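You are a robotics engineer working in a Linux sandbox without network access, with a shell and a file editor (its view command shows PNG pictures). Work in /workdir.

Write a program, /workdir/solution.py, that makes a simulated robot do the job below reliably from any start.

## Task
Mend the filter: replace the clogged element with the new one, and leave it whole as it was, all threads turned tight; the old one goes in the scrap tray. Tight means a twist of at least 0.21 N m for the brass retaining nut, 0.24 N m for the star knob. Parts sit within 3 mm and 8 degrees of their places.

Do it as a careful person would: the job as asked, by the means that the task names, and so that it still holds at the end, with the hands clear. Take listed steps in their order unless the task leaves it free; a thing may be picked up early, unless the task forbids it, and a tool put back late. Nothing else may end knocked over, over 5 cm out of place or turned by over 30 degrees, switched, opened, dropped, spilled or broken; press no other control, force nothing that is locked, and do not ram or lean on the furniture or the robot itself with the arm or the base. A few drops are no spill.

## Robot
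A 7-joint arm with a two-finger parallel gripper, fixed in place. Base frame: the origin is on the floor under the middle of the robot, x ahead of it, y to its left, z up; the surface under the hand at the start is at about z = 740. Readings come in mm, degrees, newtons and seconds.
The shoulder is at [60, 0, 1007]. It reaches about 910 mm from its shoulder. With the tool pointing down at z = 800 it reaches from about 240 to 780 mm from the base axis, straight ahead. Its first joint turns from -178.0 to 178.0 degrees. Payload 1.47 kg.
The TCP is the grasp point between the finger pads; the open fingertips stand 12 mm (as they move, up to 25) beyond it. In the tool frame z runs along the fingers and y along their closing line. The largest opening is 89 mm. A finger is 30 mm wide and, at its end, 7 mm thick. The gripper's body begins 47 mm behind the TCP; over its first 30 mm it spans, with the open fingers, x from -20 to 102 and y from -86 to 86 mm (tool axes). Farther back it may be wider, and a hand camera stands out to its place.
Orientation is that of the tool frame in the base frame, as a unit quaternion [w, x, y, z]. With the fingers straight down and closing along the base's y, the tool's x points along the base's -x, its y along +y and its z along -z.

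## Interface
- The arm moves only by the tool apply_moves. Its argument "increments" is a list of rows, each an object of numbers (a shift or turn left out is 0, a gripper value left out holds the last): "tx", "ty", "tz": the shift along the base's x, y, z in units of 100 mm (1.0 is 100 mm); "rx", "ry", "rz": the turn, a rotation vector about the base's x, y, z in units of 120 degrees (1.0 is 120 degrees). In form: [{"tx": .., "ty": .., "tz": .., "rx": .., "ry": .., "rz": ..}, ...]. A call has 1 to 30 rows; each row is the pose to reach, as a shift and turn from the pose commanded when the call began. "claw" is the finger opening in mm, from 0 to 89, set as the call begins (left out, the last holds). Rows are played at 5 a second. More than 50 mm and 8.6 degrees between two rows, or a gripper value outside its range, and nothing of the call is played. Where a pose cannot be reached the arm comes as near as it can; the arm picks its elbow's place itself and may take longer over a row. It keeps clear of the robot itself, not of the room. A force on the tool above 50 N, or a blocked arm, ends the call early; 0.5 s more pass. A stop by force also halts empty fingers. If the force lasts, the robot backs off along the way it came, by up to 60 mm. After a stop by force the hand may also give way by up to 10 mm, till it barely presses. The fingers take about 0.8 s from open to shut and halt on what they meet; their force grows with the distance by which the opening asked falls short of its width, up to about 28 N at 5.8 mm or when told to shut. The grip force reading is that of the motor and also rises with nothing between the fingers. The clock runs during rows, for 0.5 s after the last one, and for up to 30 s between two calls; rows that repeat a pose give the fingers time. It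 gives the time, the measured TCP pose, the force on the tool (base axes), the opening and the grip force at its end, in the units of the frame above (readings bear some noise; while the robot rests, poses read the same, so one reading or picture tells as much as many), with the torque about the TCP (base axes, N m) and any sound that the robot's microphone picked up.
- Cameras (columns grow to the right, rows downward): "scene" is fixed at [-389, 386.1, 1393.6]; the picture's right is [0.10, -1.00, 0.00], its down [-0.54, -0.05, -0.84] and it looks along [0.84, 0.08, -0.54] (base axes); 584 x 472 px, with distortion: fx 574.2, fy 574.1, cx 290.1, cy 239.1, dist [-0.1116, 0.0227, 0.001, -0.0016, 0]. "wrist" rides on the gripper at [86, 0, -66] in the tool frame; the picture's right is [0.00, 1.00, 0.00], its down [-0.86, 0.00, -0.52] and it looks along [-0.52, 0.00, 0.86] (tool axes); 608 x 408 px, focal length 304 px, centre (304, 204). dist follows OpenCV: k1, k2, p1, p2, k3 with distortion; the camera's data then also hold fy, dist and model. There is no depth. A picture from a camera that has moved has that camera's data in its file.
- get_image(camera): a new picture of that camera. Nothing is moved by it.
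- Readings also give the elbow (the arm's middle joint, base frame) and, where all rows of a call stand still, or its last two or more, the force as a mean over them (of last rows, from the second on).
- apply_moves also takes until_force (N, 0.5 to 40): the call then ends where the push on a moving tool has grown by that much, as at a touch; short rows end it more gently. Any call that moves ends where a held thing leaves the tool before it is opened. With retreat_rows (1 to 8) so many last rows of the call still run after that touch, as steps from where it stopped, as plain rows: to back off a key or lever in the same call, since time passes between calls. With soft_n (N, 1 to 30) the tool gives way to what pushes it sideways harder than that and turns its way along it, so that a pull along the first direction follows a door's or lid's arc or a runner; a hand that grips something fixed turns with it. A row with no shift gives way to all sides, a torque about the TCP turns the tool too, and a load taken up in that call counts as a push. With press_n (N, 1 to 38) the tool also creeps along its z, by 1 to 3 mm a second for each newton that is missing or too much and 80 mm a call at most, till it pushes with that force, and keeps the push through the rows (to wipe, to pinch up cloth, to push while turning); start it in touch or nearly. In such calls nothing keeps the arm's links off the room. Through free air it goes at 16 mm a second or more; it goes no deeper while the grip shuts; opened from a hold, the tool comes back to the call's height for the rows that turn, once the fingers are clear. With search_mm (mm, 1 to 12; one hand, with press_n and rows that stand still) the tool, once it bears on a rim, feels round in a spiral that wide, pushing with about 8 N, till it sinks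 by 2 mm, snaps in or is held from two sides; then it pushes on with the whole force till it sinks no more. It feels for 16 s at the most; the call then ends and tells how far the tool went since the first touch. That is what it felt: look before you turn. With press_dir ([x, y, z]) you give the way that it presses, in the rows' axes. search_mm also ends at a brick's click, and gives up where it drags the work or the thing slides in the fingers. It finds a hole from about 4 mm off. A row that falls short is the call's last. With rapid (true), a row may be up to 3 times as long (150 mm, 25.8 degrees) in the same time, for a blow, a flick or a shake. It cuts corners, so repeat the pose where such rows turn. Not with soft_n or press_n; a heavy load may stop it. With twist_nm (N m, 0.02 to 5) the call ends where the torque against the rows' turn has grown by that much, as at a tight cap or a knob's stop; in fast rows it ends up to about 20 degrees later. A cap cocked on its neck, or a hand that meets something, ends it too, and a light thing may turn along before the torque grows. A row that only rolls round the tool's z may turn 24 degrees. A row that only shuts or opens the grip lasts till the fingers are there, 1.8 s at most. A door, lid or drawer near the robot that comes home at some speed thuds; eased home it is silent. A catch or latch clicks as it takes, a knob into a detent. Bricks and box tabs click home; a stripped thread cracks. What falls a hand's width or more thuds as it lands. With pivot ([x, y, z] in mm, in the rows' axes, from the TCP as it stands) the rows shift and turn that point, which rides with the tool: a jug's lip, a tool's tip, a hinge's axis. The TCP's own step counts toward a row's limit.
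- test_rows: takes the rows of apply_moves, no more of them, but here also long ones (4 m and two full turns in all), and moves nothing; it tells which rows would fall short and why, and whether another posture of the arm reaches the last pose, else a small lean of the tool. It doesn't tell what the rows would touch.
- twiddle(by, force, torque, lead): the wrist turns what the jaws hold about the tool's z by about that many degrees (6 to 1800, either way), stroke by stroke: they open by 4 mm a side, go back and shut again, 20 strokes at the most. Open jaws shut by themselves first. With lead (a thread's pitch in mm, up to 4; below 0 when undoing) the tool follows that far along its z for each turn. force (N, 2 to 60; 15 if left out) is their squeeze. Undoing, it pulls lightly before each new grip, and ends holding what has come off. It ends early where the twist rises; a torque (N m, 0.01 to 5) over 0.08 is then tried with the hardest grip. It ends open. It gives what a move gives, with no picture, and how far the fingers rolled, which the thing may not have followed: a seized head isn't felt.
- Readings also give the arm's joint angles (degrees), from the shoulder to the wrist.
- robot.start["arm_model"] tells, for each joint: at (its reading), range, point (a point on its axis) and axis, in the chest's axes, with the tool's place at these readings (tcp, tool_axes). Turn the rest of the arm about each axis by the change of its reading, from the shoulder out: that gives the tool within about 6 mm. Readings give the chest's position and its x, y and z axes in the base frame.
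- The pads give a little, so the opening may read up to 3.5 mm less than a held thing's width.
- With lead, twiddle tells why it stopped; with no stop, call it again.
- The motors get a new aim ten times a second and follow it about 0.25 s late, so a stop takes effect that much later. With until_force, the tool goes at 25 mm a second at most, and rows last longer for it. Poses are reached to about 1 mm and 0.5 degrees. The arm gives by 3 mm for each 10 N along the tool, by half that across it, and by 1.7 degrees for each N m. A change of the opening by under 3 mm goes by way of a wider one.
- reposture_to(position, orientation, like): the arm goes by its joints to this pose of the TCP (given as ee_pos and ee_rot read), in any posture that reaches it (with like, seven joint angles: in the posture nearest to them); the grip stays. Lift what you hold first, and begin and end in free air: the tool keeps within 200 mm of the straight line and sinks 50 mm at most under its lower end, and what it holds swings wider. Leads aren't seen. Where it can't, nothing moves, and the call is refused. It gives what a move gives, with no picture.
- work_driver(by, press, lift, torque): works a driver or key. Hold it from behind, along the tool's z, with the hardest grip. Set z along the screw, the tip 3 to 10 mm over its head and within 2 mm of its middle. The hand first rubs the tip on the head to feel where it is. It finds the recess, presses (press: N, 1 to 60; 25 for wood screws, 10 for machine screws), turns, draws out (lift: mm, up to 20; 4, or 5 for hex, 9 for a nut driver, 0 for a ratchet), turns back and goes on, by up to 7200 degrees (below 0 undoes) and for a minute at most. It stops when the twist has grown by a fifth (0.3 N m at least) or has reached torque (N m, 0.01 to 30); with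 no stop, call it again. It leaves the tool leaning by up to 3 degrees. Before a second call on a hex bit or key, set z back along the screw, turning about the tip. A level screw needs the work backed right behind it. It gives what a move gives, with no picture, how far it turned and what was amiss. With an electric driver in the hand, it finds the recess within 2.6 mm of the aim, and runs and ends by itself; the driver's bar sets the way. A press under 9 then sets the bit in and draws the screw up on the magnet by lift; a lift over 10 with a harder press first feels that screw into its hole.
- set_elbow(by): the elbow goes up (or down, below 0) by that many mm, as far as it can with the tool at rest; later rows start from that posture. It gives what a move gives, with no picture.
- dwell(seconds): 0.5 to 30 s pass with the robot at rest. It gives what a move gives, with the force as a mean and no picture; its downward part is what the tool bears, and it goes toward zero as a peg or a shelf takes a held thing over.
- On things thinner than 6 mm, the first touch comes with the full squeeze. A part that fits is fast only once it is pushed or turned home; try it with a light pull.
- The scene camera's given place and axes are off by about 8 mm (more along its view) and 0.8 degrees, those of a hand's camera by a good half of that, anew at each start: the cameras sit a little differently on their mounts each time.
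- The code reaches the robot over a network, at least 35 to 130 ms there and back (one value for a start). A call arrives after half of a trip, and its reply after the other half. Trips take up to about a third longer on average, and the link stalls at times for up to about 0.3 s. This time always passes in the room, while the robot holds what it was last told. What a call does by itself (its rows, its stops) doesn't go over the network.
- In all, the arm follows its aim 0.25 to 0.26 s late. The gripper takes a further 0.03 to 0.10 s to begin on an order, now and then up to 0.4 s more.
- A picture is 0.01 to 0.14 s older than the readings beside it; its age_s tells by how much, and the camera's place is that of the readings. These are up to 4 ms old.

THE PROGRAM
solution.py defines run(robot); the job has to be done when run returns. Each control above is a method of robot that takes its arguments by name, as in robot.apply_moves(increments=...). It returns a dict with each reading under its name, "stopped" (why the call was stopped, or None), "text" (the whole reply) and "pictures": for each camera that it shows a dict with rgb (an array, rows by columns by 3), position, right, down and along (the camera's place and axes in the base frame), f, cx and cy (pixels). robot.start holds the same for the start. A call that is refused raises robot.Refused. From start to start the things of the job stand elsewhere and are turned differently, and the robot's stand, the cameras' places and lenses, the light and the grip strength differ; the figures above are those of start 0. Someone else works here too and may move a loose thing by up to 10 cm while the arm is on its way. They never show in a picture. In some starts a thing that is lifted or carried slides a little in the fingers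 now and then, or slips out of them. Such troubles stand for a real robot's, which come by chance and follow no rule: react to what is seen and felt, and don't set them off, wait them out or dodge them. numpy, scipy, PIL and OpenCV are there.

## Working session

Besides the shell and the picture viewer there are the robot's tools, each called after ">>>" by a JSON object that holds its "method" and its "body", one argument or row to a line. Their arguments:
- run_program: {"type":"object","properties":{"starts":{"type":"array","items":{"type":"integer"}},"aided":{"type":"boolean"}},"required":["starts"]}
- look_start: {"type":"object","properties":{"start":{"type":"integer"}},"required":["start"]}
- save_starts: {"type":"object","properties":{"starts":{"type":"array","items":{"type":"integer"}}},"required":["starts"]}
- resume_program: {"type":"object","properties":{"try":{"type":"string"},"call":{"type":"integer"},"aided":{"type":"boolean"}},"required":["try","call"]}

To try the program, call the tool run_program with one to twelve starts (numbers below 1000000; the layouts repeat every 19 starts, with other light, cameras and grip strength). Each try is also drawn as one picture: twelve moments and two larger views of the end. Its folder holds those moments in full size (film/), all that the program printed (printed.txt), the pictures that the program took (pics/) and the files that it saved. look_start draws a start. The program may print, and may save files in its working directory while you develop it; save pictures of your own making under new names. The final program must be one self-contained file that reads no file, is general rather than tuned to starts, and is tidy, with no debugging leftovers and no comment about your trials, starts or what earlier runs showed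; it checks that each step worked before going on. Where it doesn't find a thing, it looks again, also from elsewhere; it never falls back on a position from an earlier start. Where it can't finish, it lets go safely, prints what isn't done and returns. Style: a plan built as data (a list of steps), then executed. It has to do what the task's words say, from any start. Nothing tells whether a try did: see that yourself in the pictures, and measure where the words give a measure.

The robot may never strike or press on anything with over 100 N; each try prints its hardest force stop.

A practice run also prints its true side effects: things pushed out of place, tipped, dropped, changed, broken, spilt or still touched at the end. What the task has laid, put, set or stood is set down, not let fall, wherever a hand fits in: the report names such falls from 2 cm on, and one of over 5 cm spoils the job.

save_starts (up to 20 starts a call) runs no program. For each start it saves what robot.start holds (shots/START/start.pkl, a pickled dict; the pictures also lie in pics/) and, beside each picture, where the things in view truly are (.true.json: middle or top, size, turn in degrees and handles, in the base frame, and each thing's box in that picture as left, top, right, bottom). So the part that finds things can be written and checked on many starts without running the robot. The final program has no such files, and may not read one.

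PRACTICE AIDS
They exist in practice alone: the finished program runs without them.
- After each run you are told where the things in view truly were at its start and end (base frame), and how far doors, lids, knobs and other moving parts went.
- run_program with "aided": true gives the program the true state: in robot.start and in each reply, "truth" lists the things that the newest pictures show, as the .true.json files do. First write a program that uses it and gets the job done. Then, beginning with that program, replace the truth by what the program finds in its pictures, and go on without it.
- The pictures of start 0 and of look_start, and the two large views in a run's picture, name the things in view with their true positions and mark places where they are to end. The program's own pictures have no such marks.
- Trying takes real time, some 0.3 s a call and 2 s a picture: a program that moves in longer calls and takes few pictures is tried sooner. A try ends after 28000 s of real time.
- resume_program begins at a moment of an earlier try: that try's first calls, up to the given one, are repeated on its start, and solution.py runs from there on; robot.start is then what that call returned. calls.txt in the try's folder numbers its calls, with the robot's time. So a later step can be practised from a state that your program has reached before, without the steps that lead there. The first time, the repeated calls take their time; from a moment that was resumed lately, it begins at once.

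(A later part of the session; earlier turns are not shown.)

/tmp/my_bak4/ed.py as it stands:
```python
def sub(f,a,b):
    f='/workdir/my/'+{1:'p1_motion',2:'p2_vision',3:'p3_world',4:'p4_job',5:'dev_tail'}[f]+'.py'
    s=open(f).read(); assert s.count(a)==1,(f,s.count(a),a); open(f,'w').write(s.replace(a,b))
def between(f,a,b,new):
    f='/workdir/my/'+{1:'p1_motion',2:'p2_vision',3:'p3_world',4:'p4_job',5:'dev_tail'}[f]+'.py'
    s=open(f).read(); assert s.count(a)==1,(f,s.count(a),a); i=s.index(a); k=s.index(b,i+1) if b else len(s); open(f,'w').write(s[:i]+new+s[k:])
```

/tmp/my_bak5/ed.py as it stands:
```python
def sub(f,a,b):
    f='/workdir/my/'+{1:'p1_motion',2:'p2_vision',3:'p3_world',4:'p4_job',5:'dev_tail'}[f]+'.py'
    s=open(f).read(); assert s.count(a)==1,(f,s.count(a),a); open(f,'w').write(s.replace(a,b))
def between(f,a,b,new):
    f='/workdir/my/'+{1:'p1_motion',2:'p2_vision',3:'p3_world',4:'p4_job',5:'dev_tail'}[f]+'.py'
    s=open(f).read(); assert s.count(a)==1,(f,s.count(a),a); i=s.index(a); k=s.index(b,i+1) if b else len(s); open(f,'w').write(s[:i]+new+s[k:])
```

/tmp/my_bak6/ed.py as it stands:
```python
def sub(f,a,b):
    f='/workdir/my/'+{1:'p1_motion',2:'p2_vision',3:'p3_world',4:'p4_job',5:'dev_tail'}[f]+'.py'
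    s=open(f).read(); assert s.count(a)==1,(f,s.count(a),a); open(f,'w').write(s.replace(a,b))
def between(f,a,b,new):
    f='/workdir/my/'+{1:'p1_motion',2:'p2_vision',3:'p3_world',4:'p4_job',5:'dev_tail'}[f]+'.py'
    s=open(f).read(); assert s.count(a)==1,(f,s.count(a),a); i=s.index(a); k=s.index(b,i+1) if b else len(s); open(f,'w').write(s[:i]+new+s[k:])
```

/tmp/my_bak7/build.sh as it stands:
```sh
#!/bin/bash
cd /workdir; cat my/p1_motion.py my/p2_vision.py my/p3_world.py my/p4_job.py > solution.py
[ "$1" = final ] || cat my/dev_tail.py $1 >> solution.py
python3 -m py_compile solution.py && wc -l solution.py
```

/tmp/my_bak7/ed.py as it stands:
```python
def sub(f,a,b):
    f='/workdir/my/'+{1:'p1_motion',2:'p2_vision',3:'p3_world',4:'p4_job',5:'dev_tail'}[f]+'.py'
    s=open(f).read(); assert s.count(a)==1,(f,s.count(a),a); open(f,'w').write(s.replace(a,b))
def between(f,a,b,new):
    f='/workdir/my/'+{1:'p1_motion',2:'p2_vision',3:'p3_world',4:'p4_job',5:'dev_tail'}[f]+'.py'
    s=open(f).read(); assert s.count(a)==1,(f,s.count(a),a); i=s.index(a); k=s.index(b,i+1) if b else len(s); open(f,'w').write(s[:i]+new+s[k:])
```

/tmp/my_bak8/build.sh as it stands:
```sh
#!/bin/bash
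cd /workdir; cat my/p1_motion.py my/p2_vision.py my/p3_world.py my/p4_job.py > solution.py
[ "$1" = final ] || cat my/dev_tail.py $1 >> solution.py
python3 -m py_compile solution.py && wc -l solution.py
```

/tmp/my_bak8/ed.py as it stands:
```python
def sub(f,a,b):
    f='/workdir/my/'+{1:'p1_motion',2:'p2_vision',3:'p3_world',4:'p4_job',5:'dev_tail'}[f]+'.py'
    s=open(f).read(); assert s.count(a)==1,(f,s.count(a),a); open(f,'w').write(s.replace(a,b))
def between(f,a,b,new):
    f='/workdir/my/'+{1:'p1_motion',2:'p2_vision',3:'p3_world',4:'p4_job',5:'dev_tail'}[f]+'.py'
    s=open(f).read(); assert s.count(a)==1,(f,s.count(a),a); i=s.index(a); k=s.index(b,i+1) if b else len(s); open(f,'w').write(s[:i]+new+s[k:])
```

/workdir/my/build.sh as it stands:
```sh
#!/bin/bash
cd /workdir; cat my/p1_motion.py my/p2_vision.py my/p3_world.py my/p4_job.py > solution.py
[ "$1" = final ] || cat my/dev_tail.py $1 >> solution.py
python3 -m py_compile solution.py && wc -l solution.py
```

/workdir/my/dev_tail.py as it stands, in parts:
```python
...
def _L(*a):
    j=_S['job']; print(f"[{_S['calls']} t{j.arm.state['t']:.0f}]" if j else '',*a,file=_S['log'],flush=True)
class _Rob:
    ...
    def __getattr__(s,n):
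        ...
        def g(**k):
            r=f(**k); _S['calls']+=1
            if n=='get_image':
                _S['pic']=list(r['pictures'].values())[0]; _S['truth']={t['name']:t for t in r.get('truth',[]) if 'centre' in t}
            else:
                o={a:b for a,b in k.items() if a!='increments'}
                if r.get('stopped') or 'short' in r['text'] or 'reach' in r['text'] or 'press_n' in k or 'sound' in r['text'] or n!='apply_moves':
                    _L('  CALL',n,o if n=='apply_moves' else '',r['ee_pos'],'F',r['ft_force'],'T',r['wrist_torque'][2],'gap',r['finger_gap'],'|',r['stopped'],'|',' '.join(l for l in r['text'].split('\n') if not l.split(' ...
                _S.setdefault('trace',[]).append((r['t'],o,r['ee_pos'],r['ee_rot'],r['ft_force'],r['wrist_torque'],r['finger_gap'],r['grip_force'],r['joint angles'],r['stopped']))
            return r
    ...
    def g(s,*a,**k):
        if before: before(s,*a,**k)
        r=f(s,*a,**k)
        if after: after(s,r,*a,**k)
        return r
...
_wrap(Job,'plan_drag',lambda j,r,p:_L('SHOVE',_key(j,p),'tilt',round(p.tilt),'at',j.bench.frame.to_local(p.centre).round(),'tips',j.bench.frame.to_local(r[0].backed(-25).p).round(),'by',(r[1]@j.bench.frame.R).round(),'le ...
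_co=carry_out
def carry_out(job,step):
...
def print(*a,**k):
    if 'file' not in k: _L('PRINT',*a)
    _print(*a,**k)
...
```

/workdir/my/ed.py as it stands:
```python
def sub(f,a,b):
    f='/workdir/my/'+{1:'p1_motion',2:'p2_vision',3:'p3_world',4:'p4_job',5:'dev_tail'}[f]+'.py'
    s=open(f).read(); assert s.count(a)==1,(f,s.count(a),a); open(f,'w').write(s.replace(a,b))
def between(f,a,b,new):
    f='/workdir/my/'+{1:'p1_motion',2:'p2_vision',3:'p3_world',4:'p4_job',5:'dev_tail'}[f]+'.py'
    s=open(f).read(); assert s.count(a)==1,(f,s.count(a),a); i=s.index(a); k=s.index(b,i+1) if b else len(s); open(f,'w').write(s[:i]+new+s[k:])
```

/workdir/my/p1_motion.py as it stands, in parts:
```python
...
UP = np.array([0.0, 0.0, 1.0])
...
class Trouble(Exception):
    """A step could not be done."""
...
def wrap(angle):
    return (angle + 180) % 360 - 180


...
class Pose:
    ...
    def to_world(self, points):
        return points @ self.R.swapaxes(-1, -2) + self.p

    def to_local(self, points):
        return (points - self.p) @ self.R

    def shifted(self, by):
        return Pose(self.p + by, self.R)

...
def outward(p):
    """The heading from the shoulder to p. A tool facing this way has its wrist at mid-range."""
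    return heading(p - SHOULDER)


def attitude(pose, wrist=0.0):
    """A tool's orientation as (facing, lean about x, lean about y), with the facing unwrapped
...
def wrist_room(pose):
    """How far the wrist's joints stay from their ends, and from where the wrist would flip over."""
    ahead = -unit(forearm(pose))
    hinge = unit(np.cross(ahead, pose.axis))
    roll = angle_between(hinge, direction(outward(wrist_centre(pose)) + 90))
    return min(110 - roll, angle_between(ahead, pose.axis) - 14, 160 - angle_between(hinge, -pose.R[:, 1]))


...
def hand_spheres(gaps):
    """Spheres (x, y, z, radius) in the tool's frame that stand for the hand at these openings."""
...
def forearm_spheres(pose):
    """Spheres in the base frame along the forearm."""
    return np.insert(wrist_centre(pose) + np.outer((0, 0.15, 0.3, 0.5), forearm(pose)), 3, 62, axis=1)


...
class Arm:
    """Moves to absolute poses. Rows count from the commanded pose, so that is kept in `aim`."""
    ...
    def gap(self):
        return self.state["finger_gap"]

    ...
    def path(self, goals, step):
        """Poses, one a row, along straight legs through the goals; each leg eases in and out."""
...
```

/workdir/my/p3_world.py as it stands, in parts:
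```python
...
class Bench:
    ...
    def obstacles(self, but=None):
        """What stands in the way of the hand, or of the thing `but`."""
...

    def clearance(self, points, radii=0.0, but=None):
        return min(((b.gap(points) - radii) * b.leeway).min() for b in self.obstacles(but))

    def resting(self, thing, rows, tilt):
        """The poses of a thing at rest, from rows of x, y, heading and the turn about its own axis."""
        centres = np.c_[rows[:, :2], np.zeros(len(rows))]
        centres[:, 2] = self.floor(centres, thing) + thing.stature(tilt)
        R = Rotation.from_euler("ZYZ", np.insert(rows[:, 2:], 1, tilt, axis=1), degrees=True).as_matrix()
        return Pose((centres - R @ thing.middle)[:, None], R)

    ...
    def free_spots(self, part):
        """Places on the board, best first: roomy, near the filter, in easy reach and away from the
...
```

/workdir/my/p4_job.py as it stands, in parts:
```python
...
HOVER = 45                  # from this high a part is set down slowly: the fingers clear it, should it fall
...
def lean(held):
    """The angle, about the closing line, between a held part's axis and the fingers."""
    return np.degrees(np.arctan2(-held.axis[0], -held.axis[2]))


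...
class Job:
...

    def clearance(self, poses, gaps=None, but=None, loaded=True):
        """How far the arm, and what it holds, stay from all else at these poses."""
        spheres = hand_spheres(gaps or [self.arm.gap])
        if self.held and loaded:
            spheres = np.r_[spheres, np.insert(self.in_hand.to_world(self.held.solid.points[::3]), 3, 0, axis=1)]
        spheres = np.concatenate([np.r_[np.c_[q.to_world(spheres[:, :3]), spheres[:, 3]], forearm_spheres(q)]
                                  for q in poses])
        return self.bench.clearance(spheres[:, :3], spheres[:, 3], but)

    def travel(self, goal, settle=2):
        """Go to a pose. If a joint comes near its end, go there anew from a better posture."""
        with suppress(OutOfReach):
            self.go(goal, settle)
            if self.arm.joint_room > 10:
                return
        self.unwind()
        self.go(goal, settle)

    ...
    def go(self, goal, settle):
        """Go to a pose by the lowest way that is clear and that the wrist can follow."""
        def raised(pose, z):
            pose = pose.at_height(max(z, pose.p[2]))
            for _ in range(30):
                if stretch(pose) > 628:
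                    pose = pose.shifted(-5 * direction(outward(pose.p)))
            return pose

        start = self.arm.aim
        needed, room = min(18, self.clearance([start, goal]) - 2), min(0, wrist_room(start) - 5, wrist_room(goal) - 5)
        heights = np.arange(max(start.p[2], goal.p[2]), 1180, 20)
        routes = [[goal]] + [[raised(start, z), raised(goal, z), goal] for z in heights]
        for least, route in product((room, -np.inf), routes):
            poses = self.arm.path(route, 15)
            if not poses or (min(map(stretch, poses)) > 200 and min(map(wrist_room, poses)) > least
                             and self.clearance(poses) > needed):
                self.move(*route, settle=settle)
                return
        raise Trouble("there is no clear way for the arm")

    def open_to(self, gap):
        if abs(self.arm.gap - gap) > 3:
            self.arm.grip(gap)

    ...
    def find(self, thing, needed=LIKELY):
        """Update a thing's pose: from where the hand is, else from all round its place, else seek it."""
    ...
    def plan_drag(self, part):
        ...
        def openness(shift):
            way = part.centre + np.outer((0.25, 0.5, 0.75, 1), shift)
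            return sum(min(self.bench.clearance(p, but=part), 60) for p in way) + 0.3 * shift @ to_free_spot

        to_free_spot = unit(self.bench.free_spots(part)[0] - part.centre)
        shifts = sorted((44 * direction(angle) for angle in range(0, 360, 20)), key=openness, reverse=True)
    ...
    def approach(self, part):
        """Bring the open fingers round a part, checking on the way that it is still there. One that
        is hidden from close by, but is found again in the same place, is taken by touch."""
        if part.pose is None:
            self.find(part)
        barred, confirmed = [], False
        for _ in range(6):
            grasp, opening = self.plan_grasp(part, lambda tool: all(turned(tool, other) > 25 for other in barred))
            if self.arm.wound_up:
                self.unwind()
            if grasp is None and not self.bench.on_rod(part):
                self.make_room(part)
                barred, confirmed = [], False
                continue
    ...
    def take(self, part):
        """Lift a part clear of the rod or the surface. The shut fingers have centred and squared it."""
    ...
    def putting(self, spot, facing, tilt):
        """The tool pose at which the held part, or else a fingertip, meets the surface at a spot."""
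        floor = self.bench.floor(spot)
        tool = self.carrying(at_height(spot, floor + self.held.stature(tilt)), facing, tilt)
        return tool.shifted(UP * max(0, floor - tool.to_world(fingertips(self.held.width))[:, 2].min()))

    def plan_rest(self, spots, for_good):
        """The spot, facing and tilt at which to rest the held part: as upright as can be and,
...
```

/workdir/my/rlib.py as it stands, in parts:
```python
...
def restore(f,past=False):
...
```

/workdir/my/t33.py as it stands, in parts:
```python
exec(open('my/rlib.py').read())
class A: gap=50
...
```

```bash
cd /workdir; cat > my/t36.py <<'E'
exec(open('my/rlib.py').read())
j,v,d=restore('runs/033_start2010/v191.pkl')
class R: start=dict(ee_pos=[502.9, 355.0, 788.3],ee_rot=[0.212, 0.77, -0.511, 0.318],finger_gap=40.0); 
R.start['joint angles']=[54.1, 47.2, -1.0, 79.4, -37.2, 82.1, 135.3]
j.robot=R; j.arm=Arm(R); p=j.parts['new']
mv=[]
def move(*g,**k): mv.append(g); return False
j.move=move
j.take(p); j.arm.aim=mv[0][0]; print('in hand',j.in_hand.p,lean(j.in_hand))
spots=j.bench.free_spots(p); spot,facing,tilt=j.plan_rest(spots,False); print(j.bench.frame.to_local(spot),wrap(outward(spot)-facing),tilt)
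goal=j.putting(spot,facing,tilt).shifted(UP*HOVER); print('goal',goal.p, 'clear start',j.clearance([j.arm.aim]),'goal',j.clearance([goal]))
j.go(goal,2); route=mv[-1]; print([q.p for q in route])
rod=j.bench.obstacles()[8]; print(rod.height,rod.radius)
for step in (15,40):
  print('step',step)
  for q in j.arm.path(route,step):
    sp=hand_spheres([40]); w=q.to_world(sp[:,:3]); g=rod.gap(w)-sp[:,3]; k=g.argmin()
    pts=(q@j.in_hand).to_world(p.solid.points); 
    line=np.array([j.bench.rod(z) for z in range(30,143,4)]); loc=q.to_local(line); 
    print(q.p.round(),attitude(q).round(),'clear',round(j.clearance([q]),1),'rod: hand',round(g[k],1),sp[k],'part',rod.gap(pts).min().round(1),'tip in tool',loc[-1].round())
E
python3 my/t36.py
```

```text
in hand [27.58 -0.   42.33] 45.06343070053148
[125. -24.   0.] 105.0 0
goal [417.49 114.64 852.24] clear start -10.563356545986878 goal 68.4582190168856
[array([502.9 , 355.  , 892.24]), array([417.49, 114.64, 892.24]), array([417.49, 114.64, 852.24])]
142 6
step 15
[503. 355. 817.] [-67. -41. -17.] clear -10.6 rod: hand 79.9 [15.   27.   22.76  0.  ] part 77.2 tip in tool [110. 100.  -8.]
[503. 355. 826.] [-67. -41. -17.] clear -10.6 rod: hand 79.9 [15.   27.   22.76  0.  ] part 77.2 tip in tool [103. 100.  -1.]
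[503. 355. 840.] [-67. -41. -17.] clear -10.6 rod: hand 79.9 [15.   27.   22.76  0.  ] part 77.2 tip in tool [ 94. 100.   9.]
[503. 355. 853.] [-67. -41. -17.] clear -10.3 rod: hand 79.9 [15.   27.   22.76  0.  ] part 77.2 tip in tool [ 84. 100.  18.]
[503. 355. 866.] [-67. -41. -17.] clear -8.1 rod: hand 79.9 [15.   27.   22.76  0.  ] part 77.2 tip in tool [ 75. 100.  27.]
[503. 355. 879.] [-67. -41. -17.] clear 1.0 rod: hand 79.9 [15.   27.   22.76  0.  ] part 77.2 tip in tool [ 66. 100.  36.]
[503. 355. 889.] [-67. -41. -17.] clear 10.9 rod: hand 79.9 [15.   27.   22.76  0.  ] part 77.2 tip in tool [ 59. 100.  43.]
[503. 355. 892.] [-67. -41. -17.] clear 14.2 rod: hand 79.9 [15.   27.   22.76  0.  ] part 77.2 tip in tool [ 56. 100.  46.]
[502. 352. 892.] [-67. -40. -17.] clear 13.2 rod: hand 76.6 [15.   27.   22.76  0.  ] part 74.3 tip in tool [56. 97. 42.]
[498. 342. 892.] [-68. -37. -16.] clear 10.4 rod: hand 66.8 [15.   27.   22.76  0.  ] part 65.7 tip in tool [54. 90. 33.]
[493. 328. 892.] [-69. -32. -15.] clear 9.5 rod: hand 53.9 [15.   27.   22.76  0.  ] part 55.0 tip in tool [50. 79. 21.]
[489. 315. 892.] [-70. -27. -14.] clear 10.9 rod: hand 41.5 [15.   27.   22.76  0.  ] part 45.3 tip in tool [44. 69. 11.]
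[484. 302. 892.] [-71. -22. -13.] clear 17.7 rod: hand 27.8 [15.   27.   -3.24  5.  ] part 36.0 tip in tool [36. 59.  3.]
[479. 288. 892.] [-72. -17. -12.] clear 14.2 rod: hand 14.2 [15.   27.   -3.24  5.  ] part 26.9 tip in tool [26. 50. -4.]
[474. 275. 892.] [-73. -13. -10.] clear 2.9 rod: hand 2.9 [15.   27.   -3.24  5.  ] part 17.8 tip in tool [16. 40. -8.]
[470. 262. 892.] [-74.  -8.  -9.] clear -4.4 rod: hand -4.4 [ 0.   27.   -3.24  5.  ] part 8.9 tip in tool [  5.  32. -11.]
[465. 248. 892.] [-75.  -3.  -8.] clear -3.6 rod: hand -3.6 [-15.    27.    -3.24   5.  ] part -0.3 tip in tool [ -7.  24. -11.]
[460. 235. 892.] [-76.   2.  -7.] clear -4.7 rod: hand -1.6 [-15.    20.    22.76   0.  ] part -4.7 tip in tool [-19.  16. -10.]
[455. 221. 892.] [-77.   7.  -6.] clear 0.3 rod: hand 9.7 [-15.    20.    22.76   0.  ] part 0.1 tip in tool [-32.   9.  -6.]
[451. 208. 892.] [-78.  11.  -5.] clear 8.8 rod: hand 21.9 [-15.    20.    22.76   0.  ] part 8.8 tip in tool [-44.   3.  -0.]
[446. 195. 892.] [-79.  16.  -4.] clear 20.1 rod: hand 34.0 [-15.   -20.    22.76   0.  ] part 19.7 tip in tool [-55.  -3.   8.]
[441. 181. 892.] [-81.  21.  -2.] clear 32.6 rod: hand 41.9 [-15.   -20.    22.76   0.  ] part 32.0 tip in tool [-66.  -8.  17.]
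[436. 168. 892.] [-82.  26.  -1.] clear 45.3 rod: hand 51.9 [-15.   -20.    22.76   0.  ] part 45.0 tip in tool [-76. -13.  29.]
[432. 155. 892.] [-83.  31.  -0.] clear 58.6 rod: hand 63.2 [-15.   -20.    22.76   0.  ] part 58.4 tip in tool [-84. -18.  42.]
[427. 141. 892.] [-84.  35.   1.] clear 72.4 rod: hand 75.3 [-15.   -20.    22.76   0.  ] part 72.3 tip in tool [-91. -23.  56.]
[422. 128. 892.] [-85.  40.   2.] clear 86.5 rod: hand 87.7 [-15.   -27.    22.76   0.  ] part 86.4 tip in tool [-96. -27.  72.]
[419. 118. 892.] [-85.  44.   3.] clear 93.8 rod: hand 97.2 [-15.   -27.    22.76   0.  ] part 97.0 tip in tool [-99. -30.  85.]
[417. 115. 892.] [-86.  45.   3.] clear 94.8 rod: hand 100.4 [-15.   -27.    22.76   0.  ] part 100.5 tip in tool [-99. -31.  89.]
[417. 115. 889.] [-86.  45.   3.] clear 93.2 rod: hand 100.4 [-15.   -27.    22.76   0.  ] part 100.5 tip in tool [-102.  -31.   86.]
[417. 115. 879.] [-86.  45.   3.] clear 88.8 rod: hand 100.4 [-15.   -27.    22.76   0.  ] part 100.5 tip in tool [-109.  -31.   79.]
[417. 115. 866.] [-86.  45.   3.] clear 80.0 rod: hand 100.4 [-15.   -27.    22.76   0.  ] part 100.5 tip in tool [-118.  -31.   70.]
[417. 115. 856.] [-86.  45.   3.] clear 71.3 rod: hand 100.4 [-15.   -27.    22.76   0.  ] part 100.5 tip in tool [-125.  -31.   63.]
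[417. 115. 852.] [-86.  45.   3.] clear 68.5 rod: hand 100.4 [-15.   -27.    22.76   0.  ] part 100.5 tip in tool [-128.  -31.   61.]
step 40
[503. 355. 823.] [-67. -41. -17.] clear -10.6 rod: hand 79.9 [15.   27.   22.76  0.  ] part 77.2 tip in tool [105. 100.  -3.]
[503. 355. 853.] [-67. -41. -17.] clear -10.3 rod: hand 79.9 [15.   27.   22.76  0.  ] part 77.2 tip in tool [ 84. 100.  18.]
[503. 355. 882.] [-67. -41. -17.] clear 4.3 rod: hand 79.9 [15.   27.   22.76  0.  ] part 77.2 tip in tool [ 63. 100.  39.]
[503. 355. 892.] [-67. -41. -17.] clear 14.2 rod: hand 79.9 [15.   27.   22.76  0.  ] part 77.2 tip in tool [ 56. 100.  46.]
[501. 350. 892.] [-67. -40. -17.] clear 12.8 rod: hand 75.3 [15.   27.   22.76  0.  ] part 73.2 tip in tool [56. 96. 41.]
[496. 337. 892.] [-69. -35. -16.] clear 9.2 rod: hand 61.8 [15.   27.   22.76  0.  ] part 61.5 tip in tool [53. 86. 28.]
[490. 318. 892.] [-70. -28. -14.] clear 9.9 rod: hand 44.3 [15.   27.   22.76  0.  ] part 47.5 tip in tool [45. 71. 13.]
[483. 300. 892.] [-71. -22. -13.] clear 18.9 rod: hand 25.6 [15.   27.   -3.24  5.  ] part 34.7 tip in tool [34. 58.  2.]
[477. 281. 892.] [-73. -15. -11.] clear 7.6 rod: hand 7.6 [15.   27.   -3.24  5.  ] part 22.1 tip in tool [21. 45. -6.]
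[470. 263. 892.] [-74.  -8.  -9.] clear -3.4 rod: hand -3.4 [ 0.   27.   -3.24  5.  ] part 9.7 tip in tool [  6.  32. -11.]
[463. 244. 892.] [-76.  -2.  -8.] clear -5.1 rod: hand -5.1 [-15.    27.    -3.24   5.  ] part -2.7 tip in tool [-11.  21. -11.]
[457. 226. 892.] [-77.   5.  -6.] clear -1.9 rod: hand 6.1 [-15.    20.    22.76   0.  ] part -1.9 tip in tool [-28.  11.  -7.]
[450. 207. 892.] [-79.  12.  -5.] clear 9.5 rod: hand 22.8 [-15.    20.    22.76   0.  ] part 9.5 tip in tool [-45.   2.   0.]
[444. 189. 892.] [-80.  18.  -3.] clear 25.9 rod: hand 37.3 [-15.   -20.    22.76   0.  ] part 25.3 tip in tool [-60.  -6.  12.]
[437. 170. 892.] [-81.  25.  -1.] clear 43.3 rod: hand 50.3 [-15.   -20.    22.76   0.  ] part 42.9 tip in tool [-74. -13.  27.]
[431. 152. 892.] [-83.  32.   0.] clear 61.8 rod: hand 65.9 [-15.   -20.    22.76   0.  ] part 61.6 tip in tool [-86. -19.  45.]
[424. 133. 892.] [-84.  38.   2.] clear 81.0 rod: hand 82.9 [-15.   -27.    22.76   0.  ] part 80.9 tip in tool [-94. -25.  66.]
[419. 119. 892.] [-85.  43.   3.] clear 93.4 rod: hand 96.0 [-15.   -27.    22.76   0.  ] part 95.6 tip in tool [-98. -30.  83.]
[417. 115. 892.] [-86.  45.   3.] clear 94.8 rod: hand 100.4 [-15.   -27.    22.76   0.  ] part 100.5 tip in tool [-99. -31.  89.]
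[417. 115. 852.] [-86.  45.   3.] clear 68.5 rod: hand 100.4 [-15.   -27.    22.76   0.  ] part 100.5 tip in tool [-128.  -31.   61.]
```

```bash
cd /workdir; cp -r my /tmp/my_bak9; cat > /tmp/e.py <<'E'
exec(open('/workdir/my/ed.py').read())
sub(3,'''    def clearance(self, points, radii=0.0, but=None):
        return min(((b.gap(points) - radii) * b.leeway).min() for b in self.obstacles(but))
''','''    def clearances(self, points, radii=0.0, but=None):
        """How far spheres stay from each of the obstacles."""
        return np.array([((b.gap(points) - radii) * b.leeway).min() for b in self.obstacles(but)])
''')
sub(4,'''    def clearance(self, poses, gaps=None, but=None, loaded=True):
        """How far the arm, and what it holds, stay from all else at these poses."""
''','''    def clearances(self, poses, gaps=None, but=None, loaded=True):
        """How far the arm, and what it holds, stay from each of the obstacles at these poses."""
''')
sub(4,'''        return self.bench.clearance(spheres[:, :3], spheres[:, 3], but)
''','''        return self.bench.clearances(spheres[:, :3], spheres[:, 3], but)

    def clearance(self, *arguments, **options):
        return self.clearances(*arguments, **options).min()
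''')
sub(4,"min(self.bench.clearance(p, but=part), 60)","min(*self.bench.clearances(p, but=part), 60)")
between(4,'''        start = self.arm.aim
        needed, room''','''    def open_to''','''        def drawback(route):
            poses = self.arm.path(route, 15) + [goal]
            gaps = self.clearances(poses)
            if min(map(stretch, poses)) < 200 or (gaps < np.minimum(wanted, 3)).any():
                return np.inf
            return max(0, *(wanted - gaps)) + 6 * (min(map(wrist_room, poses)) < room)

        start = self.arm.aim
        wanted = np.minimum(18, self.clearances([start, goal]) - 2)
        room = min(0, wrist_room(start) - 5, wrist_room(goal) - 5)
        heights = np.arange(max(start.p[2], goal.p[2]), 1180, 20)
        routes = [[goal]] + [[raised(start, z), raised(goal, z), goal] for z in heights]
        route = next((route for route in routes if drawback(route) == 0), None) or min(routes, key=drawback)
        if drawback(route) == np.inf:
            raise Trouble("there is no clear way for the arm")
        self.move(*route, settle=settle)

''')
sub(4,'''        if part.pose is None:
            self.find(part)
        barred, confirmed''','''        for lost in [other for other in self.parts.values() if other.pose is None]:
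            self.find(lost)
        barred, confirmed''')
sub(4,'''        """Bring the open fingers round a part, checking on the way that it is still there. One that
        is hidden from close by, but is found again in the same place, is taken by touch."""''','''        """Bring the open fingers round a part, checking on the way that it is still there. One that
        is hidden from close by, but is found again in the same place, is taken by touch. Whatever
        has slipped out of the fingers is found first, as it may lie in the way."""''')
E
python3 /tmp/e.py; grep -n "bench.clearance(" my/*.py | head; sed -i 's/^  for q in j.arm.path.*/  for q in j.arm.path(route,step)[::3]:/' my/t36.py; python3 my/t36.py | head -18
```

```text
in hand [27.58 -0.   42.33] 45.06343070053148
[125. -24.   0.] 105.0 0
goal [417.49 114.64 852.24] clear start -10.563356545986878 goal 68.4582190168856
[array([502.9 , 355.  , 952.24]), array([417.49, 114.64, 952.24]), array([417.49, 114.64, 852.24])]
142 6
step 15
[503. 355. 817.] [-67. -41. -17.] clear -10.6 rod: hand 79.9 [15.   27.   22.76  0.  ] part 77.2 tip in tool [110. 100.  -8.]
[503. 355. 855.] [-67. -41. -17.] clear -10.3 rod: hand 79.9 [15.   27.   22.76  0.  ] part 77.2 tip in tool [ 83. 100.  19.]
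[503. 355. 897.] [-67. -41. -17.] clear 18.6 rod: hand 79.9 [15.   27.   22.76  0.  ] part 77.2 tip in tool [ 53. 100.  49.]
[503. 355. 938.] [-67. -41. -17.] clear 60.3 rod: hand 86.5 [15.   27.   22.76  0.  ] part 81.2 tip in tool [ 24. 100.  78.]
[502. 352. 952.] [-67. -40. -17.] clear 73.2 rod: hand 89.5 [15.   27.   22.76  0.  ] part 82.8 tip in tool [15. 98. 86.]
[489. 315. 952.] [-70. -27. -14.] clear 51.9 rod: hand 56.7 [15.   27.   22.76  0.  ] part 51.9 tip in tool [13. 73. 63.]
[474. 275. 952.] [-73. -13. -10.] clear 28.0 rod: hand 30.4 [ 0.   27.   22.76  0.  ] part 28.0 tip in tool [ 0. 47. 49.]
[460. 235. 952.] [-76.   2.  -7.] clear 21.0 rod: hand 26.5 [-15.    27.    22.76   0.  ] part 21.0 tip in tool [-19.  24.  50.]
[446. 195. 952.] [-79.  16.  -4.] clear 39.1 rod: hand 47.1 [-15.    20.    22.76   0.  ] part 38.9 tip in tool [-40.   4.  65.]
[432. 155. 952.] [-83.  31.  -0.] clear 69.5 rod: hand 75.7 [-15.   -20.    22.76   0.  ] part 69.0 tip in tool [-54. -14.  93.]
[419. 118. 952.] [-85.  44.   3.] clear 98.2 rod: hand 107.8 [-15.   -27.    22.76   0.  ] part 98.2 tip in tool [-57. -30. 128.]
[417. 115. 938.] [-86.  45.   3.] clear 100.6 rod: hand 105.6 [-15.   -27.    22.76   0.  ] part 100.6 tip in tool [-67. -31. 121.]
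```

```bash
cd /workdir; cat > /tmp/e.py <<'E'
exec(open('/workdir/my/ed.py').read())
between(3,'''    def clearances(''','''    def resting''','''    def clearances(self, points, radii=0.0, but=None):
        """How far each row of spheres stays from each of the obstacles."""
        return np.array([((b.gap(points) - radii) * b.leeway).min(1) for b in self.obstacles(but)]).T

''')
between(4,'''    def clearances(''','''    def travel''','''    def clearances(self, poses, gaps=None, but=None, loaded=True):
        """How far the arm, and what it holds, stay from each of the obstacles at each of these poses."""
        spheres = hand_spheres(gaps or [self.arm.gap])
        if self.held and loaded:
            spheres = np.r_[spheres, np.insert(self.in_hand.to_world(self.held.solid.points[::3]), 3, 0, axis=1)]
        spheres = np.array([np.r_[np.c_[q.to_world(spheres[:, :3]), spheres[:, 3]], forearm_spheres(q)] for q in poses])
        return self.bench.clearances(spheres[..., :3], spheres[..., 3], but)

    def clearance(self, *arguments, **options):
        return self.clearances(*arguments, **options).min()

''')
sub(4,'''            way = part.centre + np.outer((0.25, 0.5, 0.75, 1), shift)
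            return sum(min(*self.bench.clearances(p, but=part), 60) for p in way) + 0.3 * shift @ to_free_spot
''','''            way = part.centre + np.outer((0.25, 0.5, 0.75, 1), shift)
            room = self.bench.clearances(way[:, None], but=part).min(1)
            return np.minimum(room, 60).sum() + 0.3 * shift @ to_free_spot
''')
between(4,'''        def drawback(route):''','''    def open_to''','''        def drawback(route):
            """The arm may be close to a thing only while it draws away from it or closes in for good."""
            poses = [start, *self.arm.path(route, 15), goal]
            gaps, widest = self.clearances(poses), np.maximum.accumulate
            wanted = np.minimum(18, np.minimum(widest(gaps), widest(gaps[::-1])[::-1]) - 2)
            if min(map(stretch, poses[1:])) < 200 or (gaps < np.minimum(wanted, 3)).any():
                return np.inf
            return max(0, (wanted - gaps).max()) + 6 * (min(map(wrist_room, poses)) < room)

        start = self.arm.aim
        room = min(0, wrist_room(start) - 5, wrist_room(goal) - 5)
        heights = np.arange(max(start.p[2], goal.p[2]), 1180, 20)
        routes = [[goal]] + [[raised(start, z), raised(goal, z), goal] for z in heights]
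        route = next((route for route in routes if drawback(route) == 0), None) or min(routes, key=drawback)
        if drawback(route) == np.inf:
            raise Trouble("there is no clear way for the arm")
        self.move(*route, settle=settle)

''')
sub(5,"_co=carry_out",'''_mv=Job.move
def _move(j,*g,**k):
    f=_sys._getframe(1)
    if f.f_code.co_name=='go':
        d=f.f_locals['drawback'](list(g))
        if d>0: _L('DRAWBACK',round(d,1),[q.p.round() for q in g])
    return _mv(j,*g,**k)
Job.move=_move
_co=carry_out''')
E
python3 /tmp/e.py; time python3 my/t36.py | head -8; awk 'length>120' my/p[1-4]*.py; my/build.sh my/x_drop3.py
```

```text
in hand [27.58 -0.   42.33] 45.06343070053148
[125. -24.   0.] 105.0 0
goal [417.49 114.64 852.24] clear start -10.563356545986878 goal 68.4582190168856
[array([502.9 , 355.  , 952.24]), array([417.49, 114.64, 952.24]), array([417.49, 114.64, 852.24])]
142 6
step 15
[503. 355. 817.] [-67. -41. -17.] clear -10.6 rod: hand 79.9 [15.   27.   22.76  0.  ] part 77.2 tip in tool [110. 100.  -8.]
[503. 355. 855.] [-67. -41. -17.] clear -10.3 rod: hand 79.9 [15.   27.   22.76  0.  ] part 77.2 tip in tool [ 83. 100.  19.]
1852 solution.py
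real	0m1.767s
user	0m1.836s
sys	0m0.121s
```

>>> {"method": "run_program", "body": {
  "starts": [1013,2010,1007,1010,1016,2004,2006,2012],
  "aided": true
}}

```text
start 1013: the program ran to its end; ended at 2219 s after 913 calls; force stops 0; side effects: none; picture: runs/034_start1013/film.png
truly, at the start (base frame, mm): element middle [279.0, 569.0, 786.0], turned -94.0 degrees; filter cover middle [240.0, 453.0, 835.0], turned -45.0 degrees; star knob middle [240.0, 453.0, 891.0], turned -45.0 degrees; scrap tray top [445.0, 382.0, 762.0], turned -45.0 degrees; scrap tray middle [445.0, 382.0, 773.0], turned -45.0 degrees; filter head middle [240.0, 453.0, 829.0], turned -45.0 degrees; filter kit board middle [255.0, 467.0, 749.0], turned -45.0 degrees
truly, at the end (base frame, mm): element middle [279.0, 570.0, 786.0], turned -94.0 degrees; filter cover middle [361.0, 429.0, 787.0], turned -37.0 degrees; brass retaining nut middle [241.0, 453.0, 860.0], turned -45.0 degrees; star knob middle [148.0, 573.0, 769.0], turned 82.0 degrees; clogged element middle [241.0, 453.0, 824.0], turned -45.0 degrees; scrap tray top [447.0, 382.0, 762.0], turned -44.0 degrees; scrap tray middle [447.0, 382.0, 773.0], turned -44.0 degrees; filter head middle [241.0, 453.0, 829.0], turned -45.0 degrees; filter kit board middle [255.0, 467.0, 749.0], turned -45.0 degrees; filter leaflet middle [474.0, 716.0, 873.0], turned -26.0 degrees
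lift the cover off: the cover slipped out of the fingers
lift the cover off: the fingers do not get round the cover
lift the cover off: the fingers do not get round the cover
lift the cover off: the fingers do not get round the cover
lift the cover off: the fingers do not get round the cover
lift the cover off: the fingers do not get round the cover
lift the cover off: the fingers do not get round the cover
lift the cover off: the fingers do not get round the cover
lift the cover off: the fingers do not get round the cover
lift the cover off: the fingers do not get round the cover

start 2010: the program ran to its end; ended at 2059 s after 1055 calls; force stops 0; side effects: none; picture: runs/034_start2010/film.png
truly, at the start (base frame, mm): element middle [490.0, 386.0, 786.0], turned 99.0 degrees; filter cover middle [440.0, 250.0, 835.0], turned -90.0 degrees; star knob middle [440.0, 250.0, 891.0], turned -90.0 degrees; scrap tray top [535.0, 55.0, 762.0], turned -90.0 degrees; filter head middle [440.0, 250.0, 829.0], turned -90.0 degrees
truly, at the end (base frame, mm): element middle [459.0, 401.0, 786.0], turned 175.0 degrees; filter cover middle [416.0, 124.0, 803.0], turned -163.0 degrees; brass retaining nut middle [549.0, 175.0, 766.0], turned -56.0 degrees; star knob middle [569.0, 276.0, 769.0], turned -152.0 degrees; clogged element middle [535.0, 55.0, 790.0], turned -174.0 degrees; scrap tray top [535.0, 55.0, 762.0], turned -90.0 degrees; scrap tray middle [535.0, 55.0, 773.0], turned -90.0 degrees; filter head middle [440.0, 250.0, 829.0], turned -90.0 degrees; filter kit board middle [460.0, 250.0, 749.0], turned -90.0 degrees; filter leaflet middle [819.0, 155.0, 873.0], turned -109.0 degrees
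stress nut: the retaining nut slipped out of the fingers
stress nut: the retaining nut slipped out of the fingers
stress nut: the retaining nut slipped out of the fingers
stress knob: the star knob slipped out of the fingers
stress nut: the retaining nut slipped out of the fingers
stress nut: the retaining nut slipped out of the fingers
stress knob: the star knob slipped out of the fingers
stress nut: the retaining nut slipped out of the fingers
stress knob: the star knob slipped out of the fingers
stress new: the new element slipped out of the fingers
stress nut: the retaining nut slipped out of the fingers
[('nut', True, 439), ('knob', True, 125), ('nut', True, 186), ('knob', True, 188), ('nut', True, 241), ('knob', True, 219), ('new', True, 170), ('nut', True, 84)]

start 1007: the program ran to its end; ended at 2441 s after 1247 calls; force stops 0; side effects: none; picture: runs/034_start1007/film.png
truly, at the start (base frame, mm): element middle [252.0, 593.0, 786.0], turned -9.0 degrees; filter cover middle [240.0, 453.0, 835.0], turned -45.0 degrees; star knob middle [240.0, 453.0, 891.0], turned -45.0 degrees; scrap tray top [445.0, 382.0, 762.0], turned -45.0 degrees; filter head middle [240.0, 453.0, 829.0], turned -45.0 degrees; filter kit board middle [255.0, 467.0, 749.0], turned -45.0 degrees
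truly, at the end (base frame, mm): filter cover middle [98.0, 594.0, 803.0], turned -93.0 degrees; brass retaining nut middle [370.0, 475.0, 766.0], turned -56.0 degrees; star knob middle [299.0, 546.0, 769.0], turned 103.0 degrees; clogged element middle [446.0, 380.0, 790.0], turned -135.0 degrees; scrap tray top [446.0, 382.0, 762.0], turned -45.0 degrees; scrap tray middle [446.0, 382.0, 773.0], turned -45.0 degrees; filter kit board middle [255.0, 467.0, 749.0], turned -45.0 degrees; filter head middle [241.0, 452.0, 829.0], turned -45.0 degrees; filter leaflet middle [450.0, 749.0, 873.0], turned -33.0 degrees
stress nut: the retaining nut slipped out of the fingers
stress knob: the star knob slipped out of the fingers
stress knob: the star knob slipped out of the fingers
stress nut: the retaining nut slipped out of the fingers
stress knob: the star knob slipped out of the fingers
stress knob: the star knob slipped out of the fingers
stress nut: the retaining nut slipped out of the fingers
stress nut: the retaining nut slipped out of the fingers
stress knob: the star knob slipped out of the fingers
stress new: the new element slipped out of the fingers
stress nut: the retaining nut slipped out of the fingers
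stress nut: the retaining nut slipped out of the fingers
[('nut', True, 104), ('knob', True, 376), ('nut', True, 121), ('knob', True, 275), ('nut', True, 545), ('knob', True, 243), ('new', True, 170), ('nut', True, 219)]

start 1010: the program ran to its end; ended at 1760 s after 971 calls; force stops 0; side effects: none; picture: runs/034_start1010/film.png
truly, at the start (base frame, mm): element middle [631.0, 286.0, 768.0], turned 134.0 degrees; filter cover middle [440.0, 100.0, 835.0], turned -90.0 degrees; star knob middle [440.0, 100.0, 891.0], turned -90.0 degrees; scrap tray top [535.0, -95.0, 762.0], turned -90.0 degrees; filter head middle [440.0, 100.0, 829.0], turned -90.0 degrees; filter kit board middle [460.0, 100.0, 749.0], turned -90.0 degrees
truly, at the end (base frame, mm): element middle [548.0, 251.0, 786.0], turned -174.0 degrees; filter cover middle [570.0, 50.0, 803.0], turned -174.0 degrees; brass retaining nut middle [460.0, 225.0, 766.0], turned 30.0 degrees; star knob middle [415.0, 325.0, 769.0], turned -30.0 degrees; clogged element middle [536.0, -94.0, 790.0], turned 169.0 degrees; scrap tray top [535.0, -95.0, 762.0], turned -90.0 degrees; filter head middle [440.0, 100.0, 829.0], turned -90.0 degrees; filter kit board middle [460.0, 100.0, 749.0], turned -90.0 degrees; scrap tray middle [535.0, -95.0, 773.0], turned -90.0 degrees; knurled collet nut middle [672.0, 480.0, 752.0], turned 90.0 degrees; red banded ball mill middle [655.0, 549.0, 781.0], turned -90.0 degrees; knurled collet nut middle [738.0, 480.0, 752.0], turned 90.0 degrees; filter leaflet middle [786.0, 3.0, 873.0], turned -78.0 degrees; green banded chamfer mill middle [703.0, 549.0, 781.0], turned -90.0 degrees; red collet middle [655.0, 601.0, 760.0], turned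 -90.0 degrees; knurled collet nut middle [804.0, 480.0, 752.0], turned 90.0 degrees
stress nut: the retaining nut slipped out of the fingers
stress knob: the star knob slipped out of the fingers
stress nut: the retaining nut slipped out of the fingers
stress knob: the star knob slipped out of the fingers
stress nut: the retaining nut slipped out of the fingers
stress knob: the star knob slipped out of the fingers
stress new: the new element slipped out of the fingers
stress nut: the retaining nut slipped out of the fingers
[('nut', True, 84), ('knob', True, 168), ('nut', True, 189), ('knob', True, 123), ('nut', True, 166), ('knob', True, 207), ('new', True, 202), ('nut', True, 230)]

start 1016: the program ran to its end; ended at 1679 s after 907 calls; force stops 0; side effects: none; picture: runs/034_start1016/film.png
truly, at the start (base frame, mm): element middle [253.0, 735.0, 786.0], turned -61.0 degrees; filter cover middle [276.0, 488.0, 835.0], turned -45.0 degrees; star knob middle [276.0, 488.0, 891.0], turned -45.0 degrees; scrap tray top [481.0, 417.0, 762.0], turned -45.0 degrees
truly, at the end (base frame, mm): element middle [68.0, 599.0, 786.0], turned -44.0 degrees; filter cover middle [385.0, 563.0, 803.0], turned -125.0 degrees; brass retaining nut middle [200.0, 590.0, 766.0], turned 71.0 degrees; star knob middle [347.0, 382.0, 769.0], turned 17.0 degrees; clogged element middle [482.0, 417.0, 790.0], turned -135.0 degrees; filter head middle [276.0, 488.0, 829.0], turned -45.0 degrees; filter kit board middle [290.0, 502.0, 749.0], turned -45.0 degrees; scrap tray middle [481.0, 417.0, 773.0], turned -45.0 degrees; knurled collet nut middle [171.0, 921.0, 752.0], turned 135.0 degrees; knurled collet nut middle [218.0, 967.0, 752.0],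 turned 135.0 degrees; filter leaflet middle [608.0, 704.0, 873.0], turned -43.0 degrees
stress nut: the retaining nut slipped out of the fingers
stress knob: the star knob slipped out of the fingers
stress nut: the retaining nut slipped out of the fingers
stress knob: the star knob slipped out of the fingers
stress nut: the retaining nut slipped out of the fingers
stress knob: the star knob slipped out of the fingers
stress new: the new element slipped out of the fingers
stress nut: the retaining nut slipped out of the fingers
stress nut: the retaining nut slipped out of the fingers
[('nut', True, 174), ('knob', True, 196), ('nut', True, 87), ('knob', True, 187), ('nut', True, 203), ('knob', True, 97), ('new', True, 124), ('nut', True, 225)]

start 2004: the program ran to its end; ended at 2118 s after 1111 calls; force stops 0; side effects: none; picture: runs/034_start2004/film.png
truly, at the start (base frame, mm): element middle [253.0, 735.0, 786.0], turned -61.0 degrees; filter cover middle [276.0, 488.0, 835.0], turned -45.0 degrees; star knob middle [276.0, 488.0, 891.0], turned -45.0 degrees; scrap tray top [481.0, 417.0, 762.0], turned -45.0 degrees; scrap tray middle [481.0, 417.0, 773.0], turned -45.0 degrees
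truly, at the end (base frame, mm): element middle [348.0, 384.0, 786.0], turned -80.0 degrees; brass retaining nut middle [200.0, 591.0, 766.0], turned -58.0 degrees; star knob middle [119.0, 578.0, 769.0], turned 48.0 degrees; filter head middle [276.0, 488.0, 829.0], turned -45.0 degrees; filter kit board middle [290.0, 502.0, 749.0], turned -45.0 degrees; knurled collet nut middle [171.0, 921.0, 752.0], turned 135.0 degrees; knurled collet nut middle [218.0, 967.0, 752.0], turned 135.0 degrees; filter leaflet middle [608.0, 704.0, 873.0], turned -43.0 degrees; knurled collet nut middle [264.0, 1014.0, 752.0], turned 135.0 degrees
stress nut: the retaining nut slipped out of the fingers
stress nut: the retaining nut slipped out of the fingers
stress knob: the star knob slipped out of the fingers
stress nut: the retaining nut slipped out of the fingers
stress nut: the retaining nut slipped out of the fingers
stress knob: the star knob slipped out of the fingers
stress nut: the retaining nut slipped out of the fingers
stress nut: the retaining nut slipped out of the fingers
stress nut: the retaining nut slipped out of the fingers
stress nut: the retaining nut slipped out of the fingers
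stress knob: the star knob slipped out of the fingers
stress knob: the star knob finds no rest
stress knob: the star knob finds no rest
stress knob: the star knob finds no rest
stress new: the new element slipped out of the fingers
stress nut: the retaining nut slipped out of the fingers
[('nut', True, 265), ('knob', True, 89), ('nut', True, 174), ('knob', True, 195), ('nut', True, 295), ('knob', True, 520), ('new', True, 89), ('nut', True, 86)]

start 2006: the program ran to its end; ended at 1587 s after 846 calls; force stops 0; side effects: none; picture: runs/034_start2006/film.png
truly, at the start (base frame, mm): element middle [95.0, 621.0, 786.0], turned -155.0 degrees; filter cover middle [205.0, 488.0, 835.0], turned -45.0 degrees; star knob middle [205.0, 488.0, 891.0], turned -45.0 degrees; scrap tray top [410.0, 417.0, 762.0], turned -45.0 degrees; scrap tray middle [410.0, 417.0, 773.0], turned -45.0 degrees
truly, at the end (base frame, mm): element middle [247.0, 601.0, 786.0], turned -169.0 degrees; filter cover middle [-2.0, 599.0, 803.0], turned -84.0 degrees; brass retaining nut middle [131.0, 591.0, 766.0], turned 98.0 degrees; star knob middle [317.0, 528.0, 769.0], turned 100.0 degrees; clogged element middle [411.0, 417.0, 790.0], turned -130.0 degrees; scrap tray top [410.0, 417.0, 762.0], turned -45.0 degrees; filter head middle [205.0, 488.0, 829.0], turned -45.0 degrees; filter kit board middle [219.0, 502.0, 749.0], turned -45.0 degrees; scrap tray middle [410.0, 417.0, 773.0], turned -45.0 degrees; knurled collet nut middle [100.0, 921.0, 752.0], turned 135.0 degrees; filter leaflet middle [500.0, 687.0, 873.0], turned -42.0 degrees; knurled collet nut middle [147.0, 967.0, 752.0], turned 135.0 degrees; green banded chamfer mill middle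 [74.0, 991.0, 781.0], turned -45.0 degrees; knurled collet nut middle [194.0, 1014.0, 752.0], turned 135.0 degrees; blue banded twist drill middle [107.0, 1025.0, 781.0], turned -45.0 degrees
stress nut: the retaining nut slipped out of the fingers
stress knob: the star knob slipped out of the fingers
stress nut: the retaining nut slipped out of the fingers
stress knob: the star knob slipped out of the fingers
stress nut: the retaining nut slipped out of the fingers
stress knob: the star knob slipped out of the fingers
stress new: the new element slipped out of the fingers
stress nut: the retaining nut slipped out of the fingers
[('nut', True, 84), ('knob', True, 243), ('nut', True, 199), ('knob', True, 92), ('nut', True, 82), ('knob', True, 222), ('new', True, 87), ('nut', True, 178)]

start 2012: the program ran to its end; ended at 1612 s after 839 calls; force stops 0; side effects: none; picture: runs/034_start2012/film.png
truly, at the start (base frame, mm): element middle [452.0, 219.0, 786.0], turned -34.0 degrees; filter cover middle [440.0, 100.0, 835.0], turned -90.0 degrees; star knob middle [440.0, 100.0, 891.0], turned -90.0 degrees; scrap tray top [535.0, -95.0, 762.0], turned -90.0 degrees; scrap tray middle [535.0, -95.0, 773.0], turned -90.0 degrees; filter head middle [440.0, 100.0, 829.0], turned -90.0 degrees; filter kit board middle [460.0, 100.0, 749.0], turned -90.0 degrees
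truly, at the end (base frame, mm): element middle [461.0, 225.0, 786.0], turned -36.0 degrees; filter cover middle [549.0, 325.0, 803.0], turned -146.0 degrees; brass retaining nut middle [571.0, 149.0, 766.0], turned 91.0 degrees; star knob middle [570.0, 50.0, 769.0], turned 77.0 degrees; clogged element middle [535.0, -96.0, 790.0], turned 169.0 degrees; scrap tray top [535.0, -95.0, 762.0], turned -90.0 degrees; filter kit board middle [460.0, 100.0, 749.0], turned -90.0 degrees; filter head middle [440.0, 100.0, 829.0], turned -90.0 degrees; filter leaflet middle [809.0, 71.0, 873.0], turned -104.0 degrees; scrap tray middle [535.0, -95.0, 773.0], turned -90.0 degrees; knurled collet nut middle [540.0, 480.0, 752.0], turned 90.0 degrees; knurled collet nut middle [606.0, 480.0, 752.0], turned 90.0 degrees; knurled collet nut middle [672.0, 480.0, 752.0], turned 90.0 degrees; knurled collet nut middle [738.0, 480.0, 752.0], turned 90.0 degrees; white banded end mill middle [559.0, 549.0, 781.0], turned -90.0 degrees; yellow banded spot drill middle [607.0, 549.0, 781.0], turned -90.0 degrees
stress nut: the retaining nut slipped out of the fingers
stress knob: the star knob slipped out of the fingers
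stress nut: the retaining nut slipped out of the fingers
stress knob: the star knob slipped out of the fingers
stress nut: the retaining nut slipped out of the fingers
stress knob: the star knob slipped out of the fingers
stress new: the new element slipped out of the fingers
stress nut: the retaining nut slipped out of the fingers
[('nut', True, 86), ('knob', True, 147), ('nut', True, 274), ('knob', True, 149), ('nut', True, 90), ('knob', True, 200), ('new', True, 85), ('nut', True, 177)]
```

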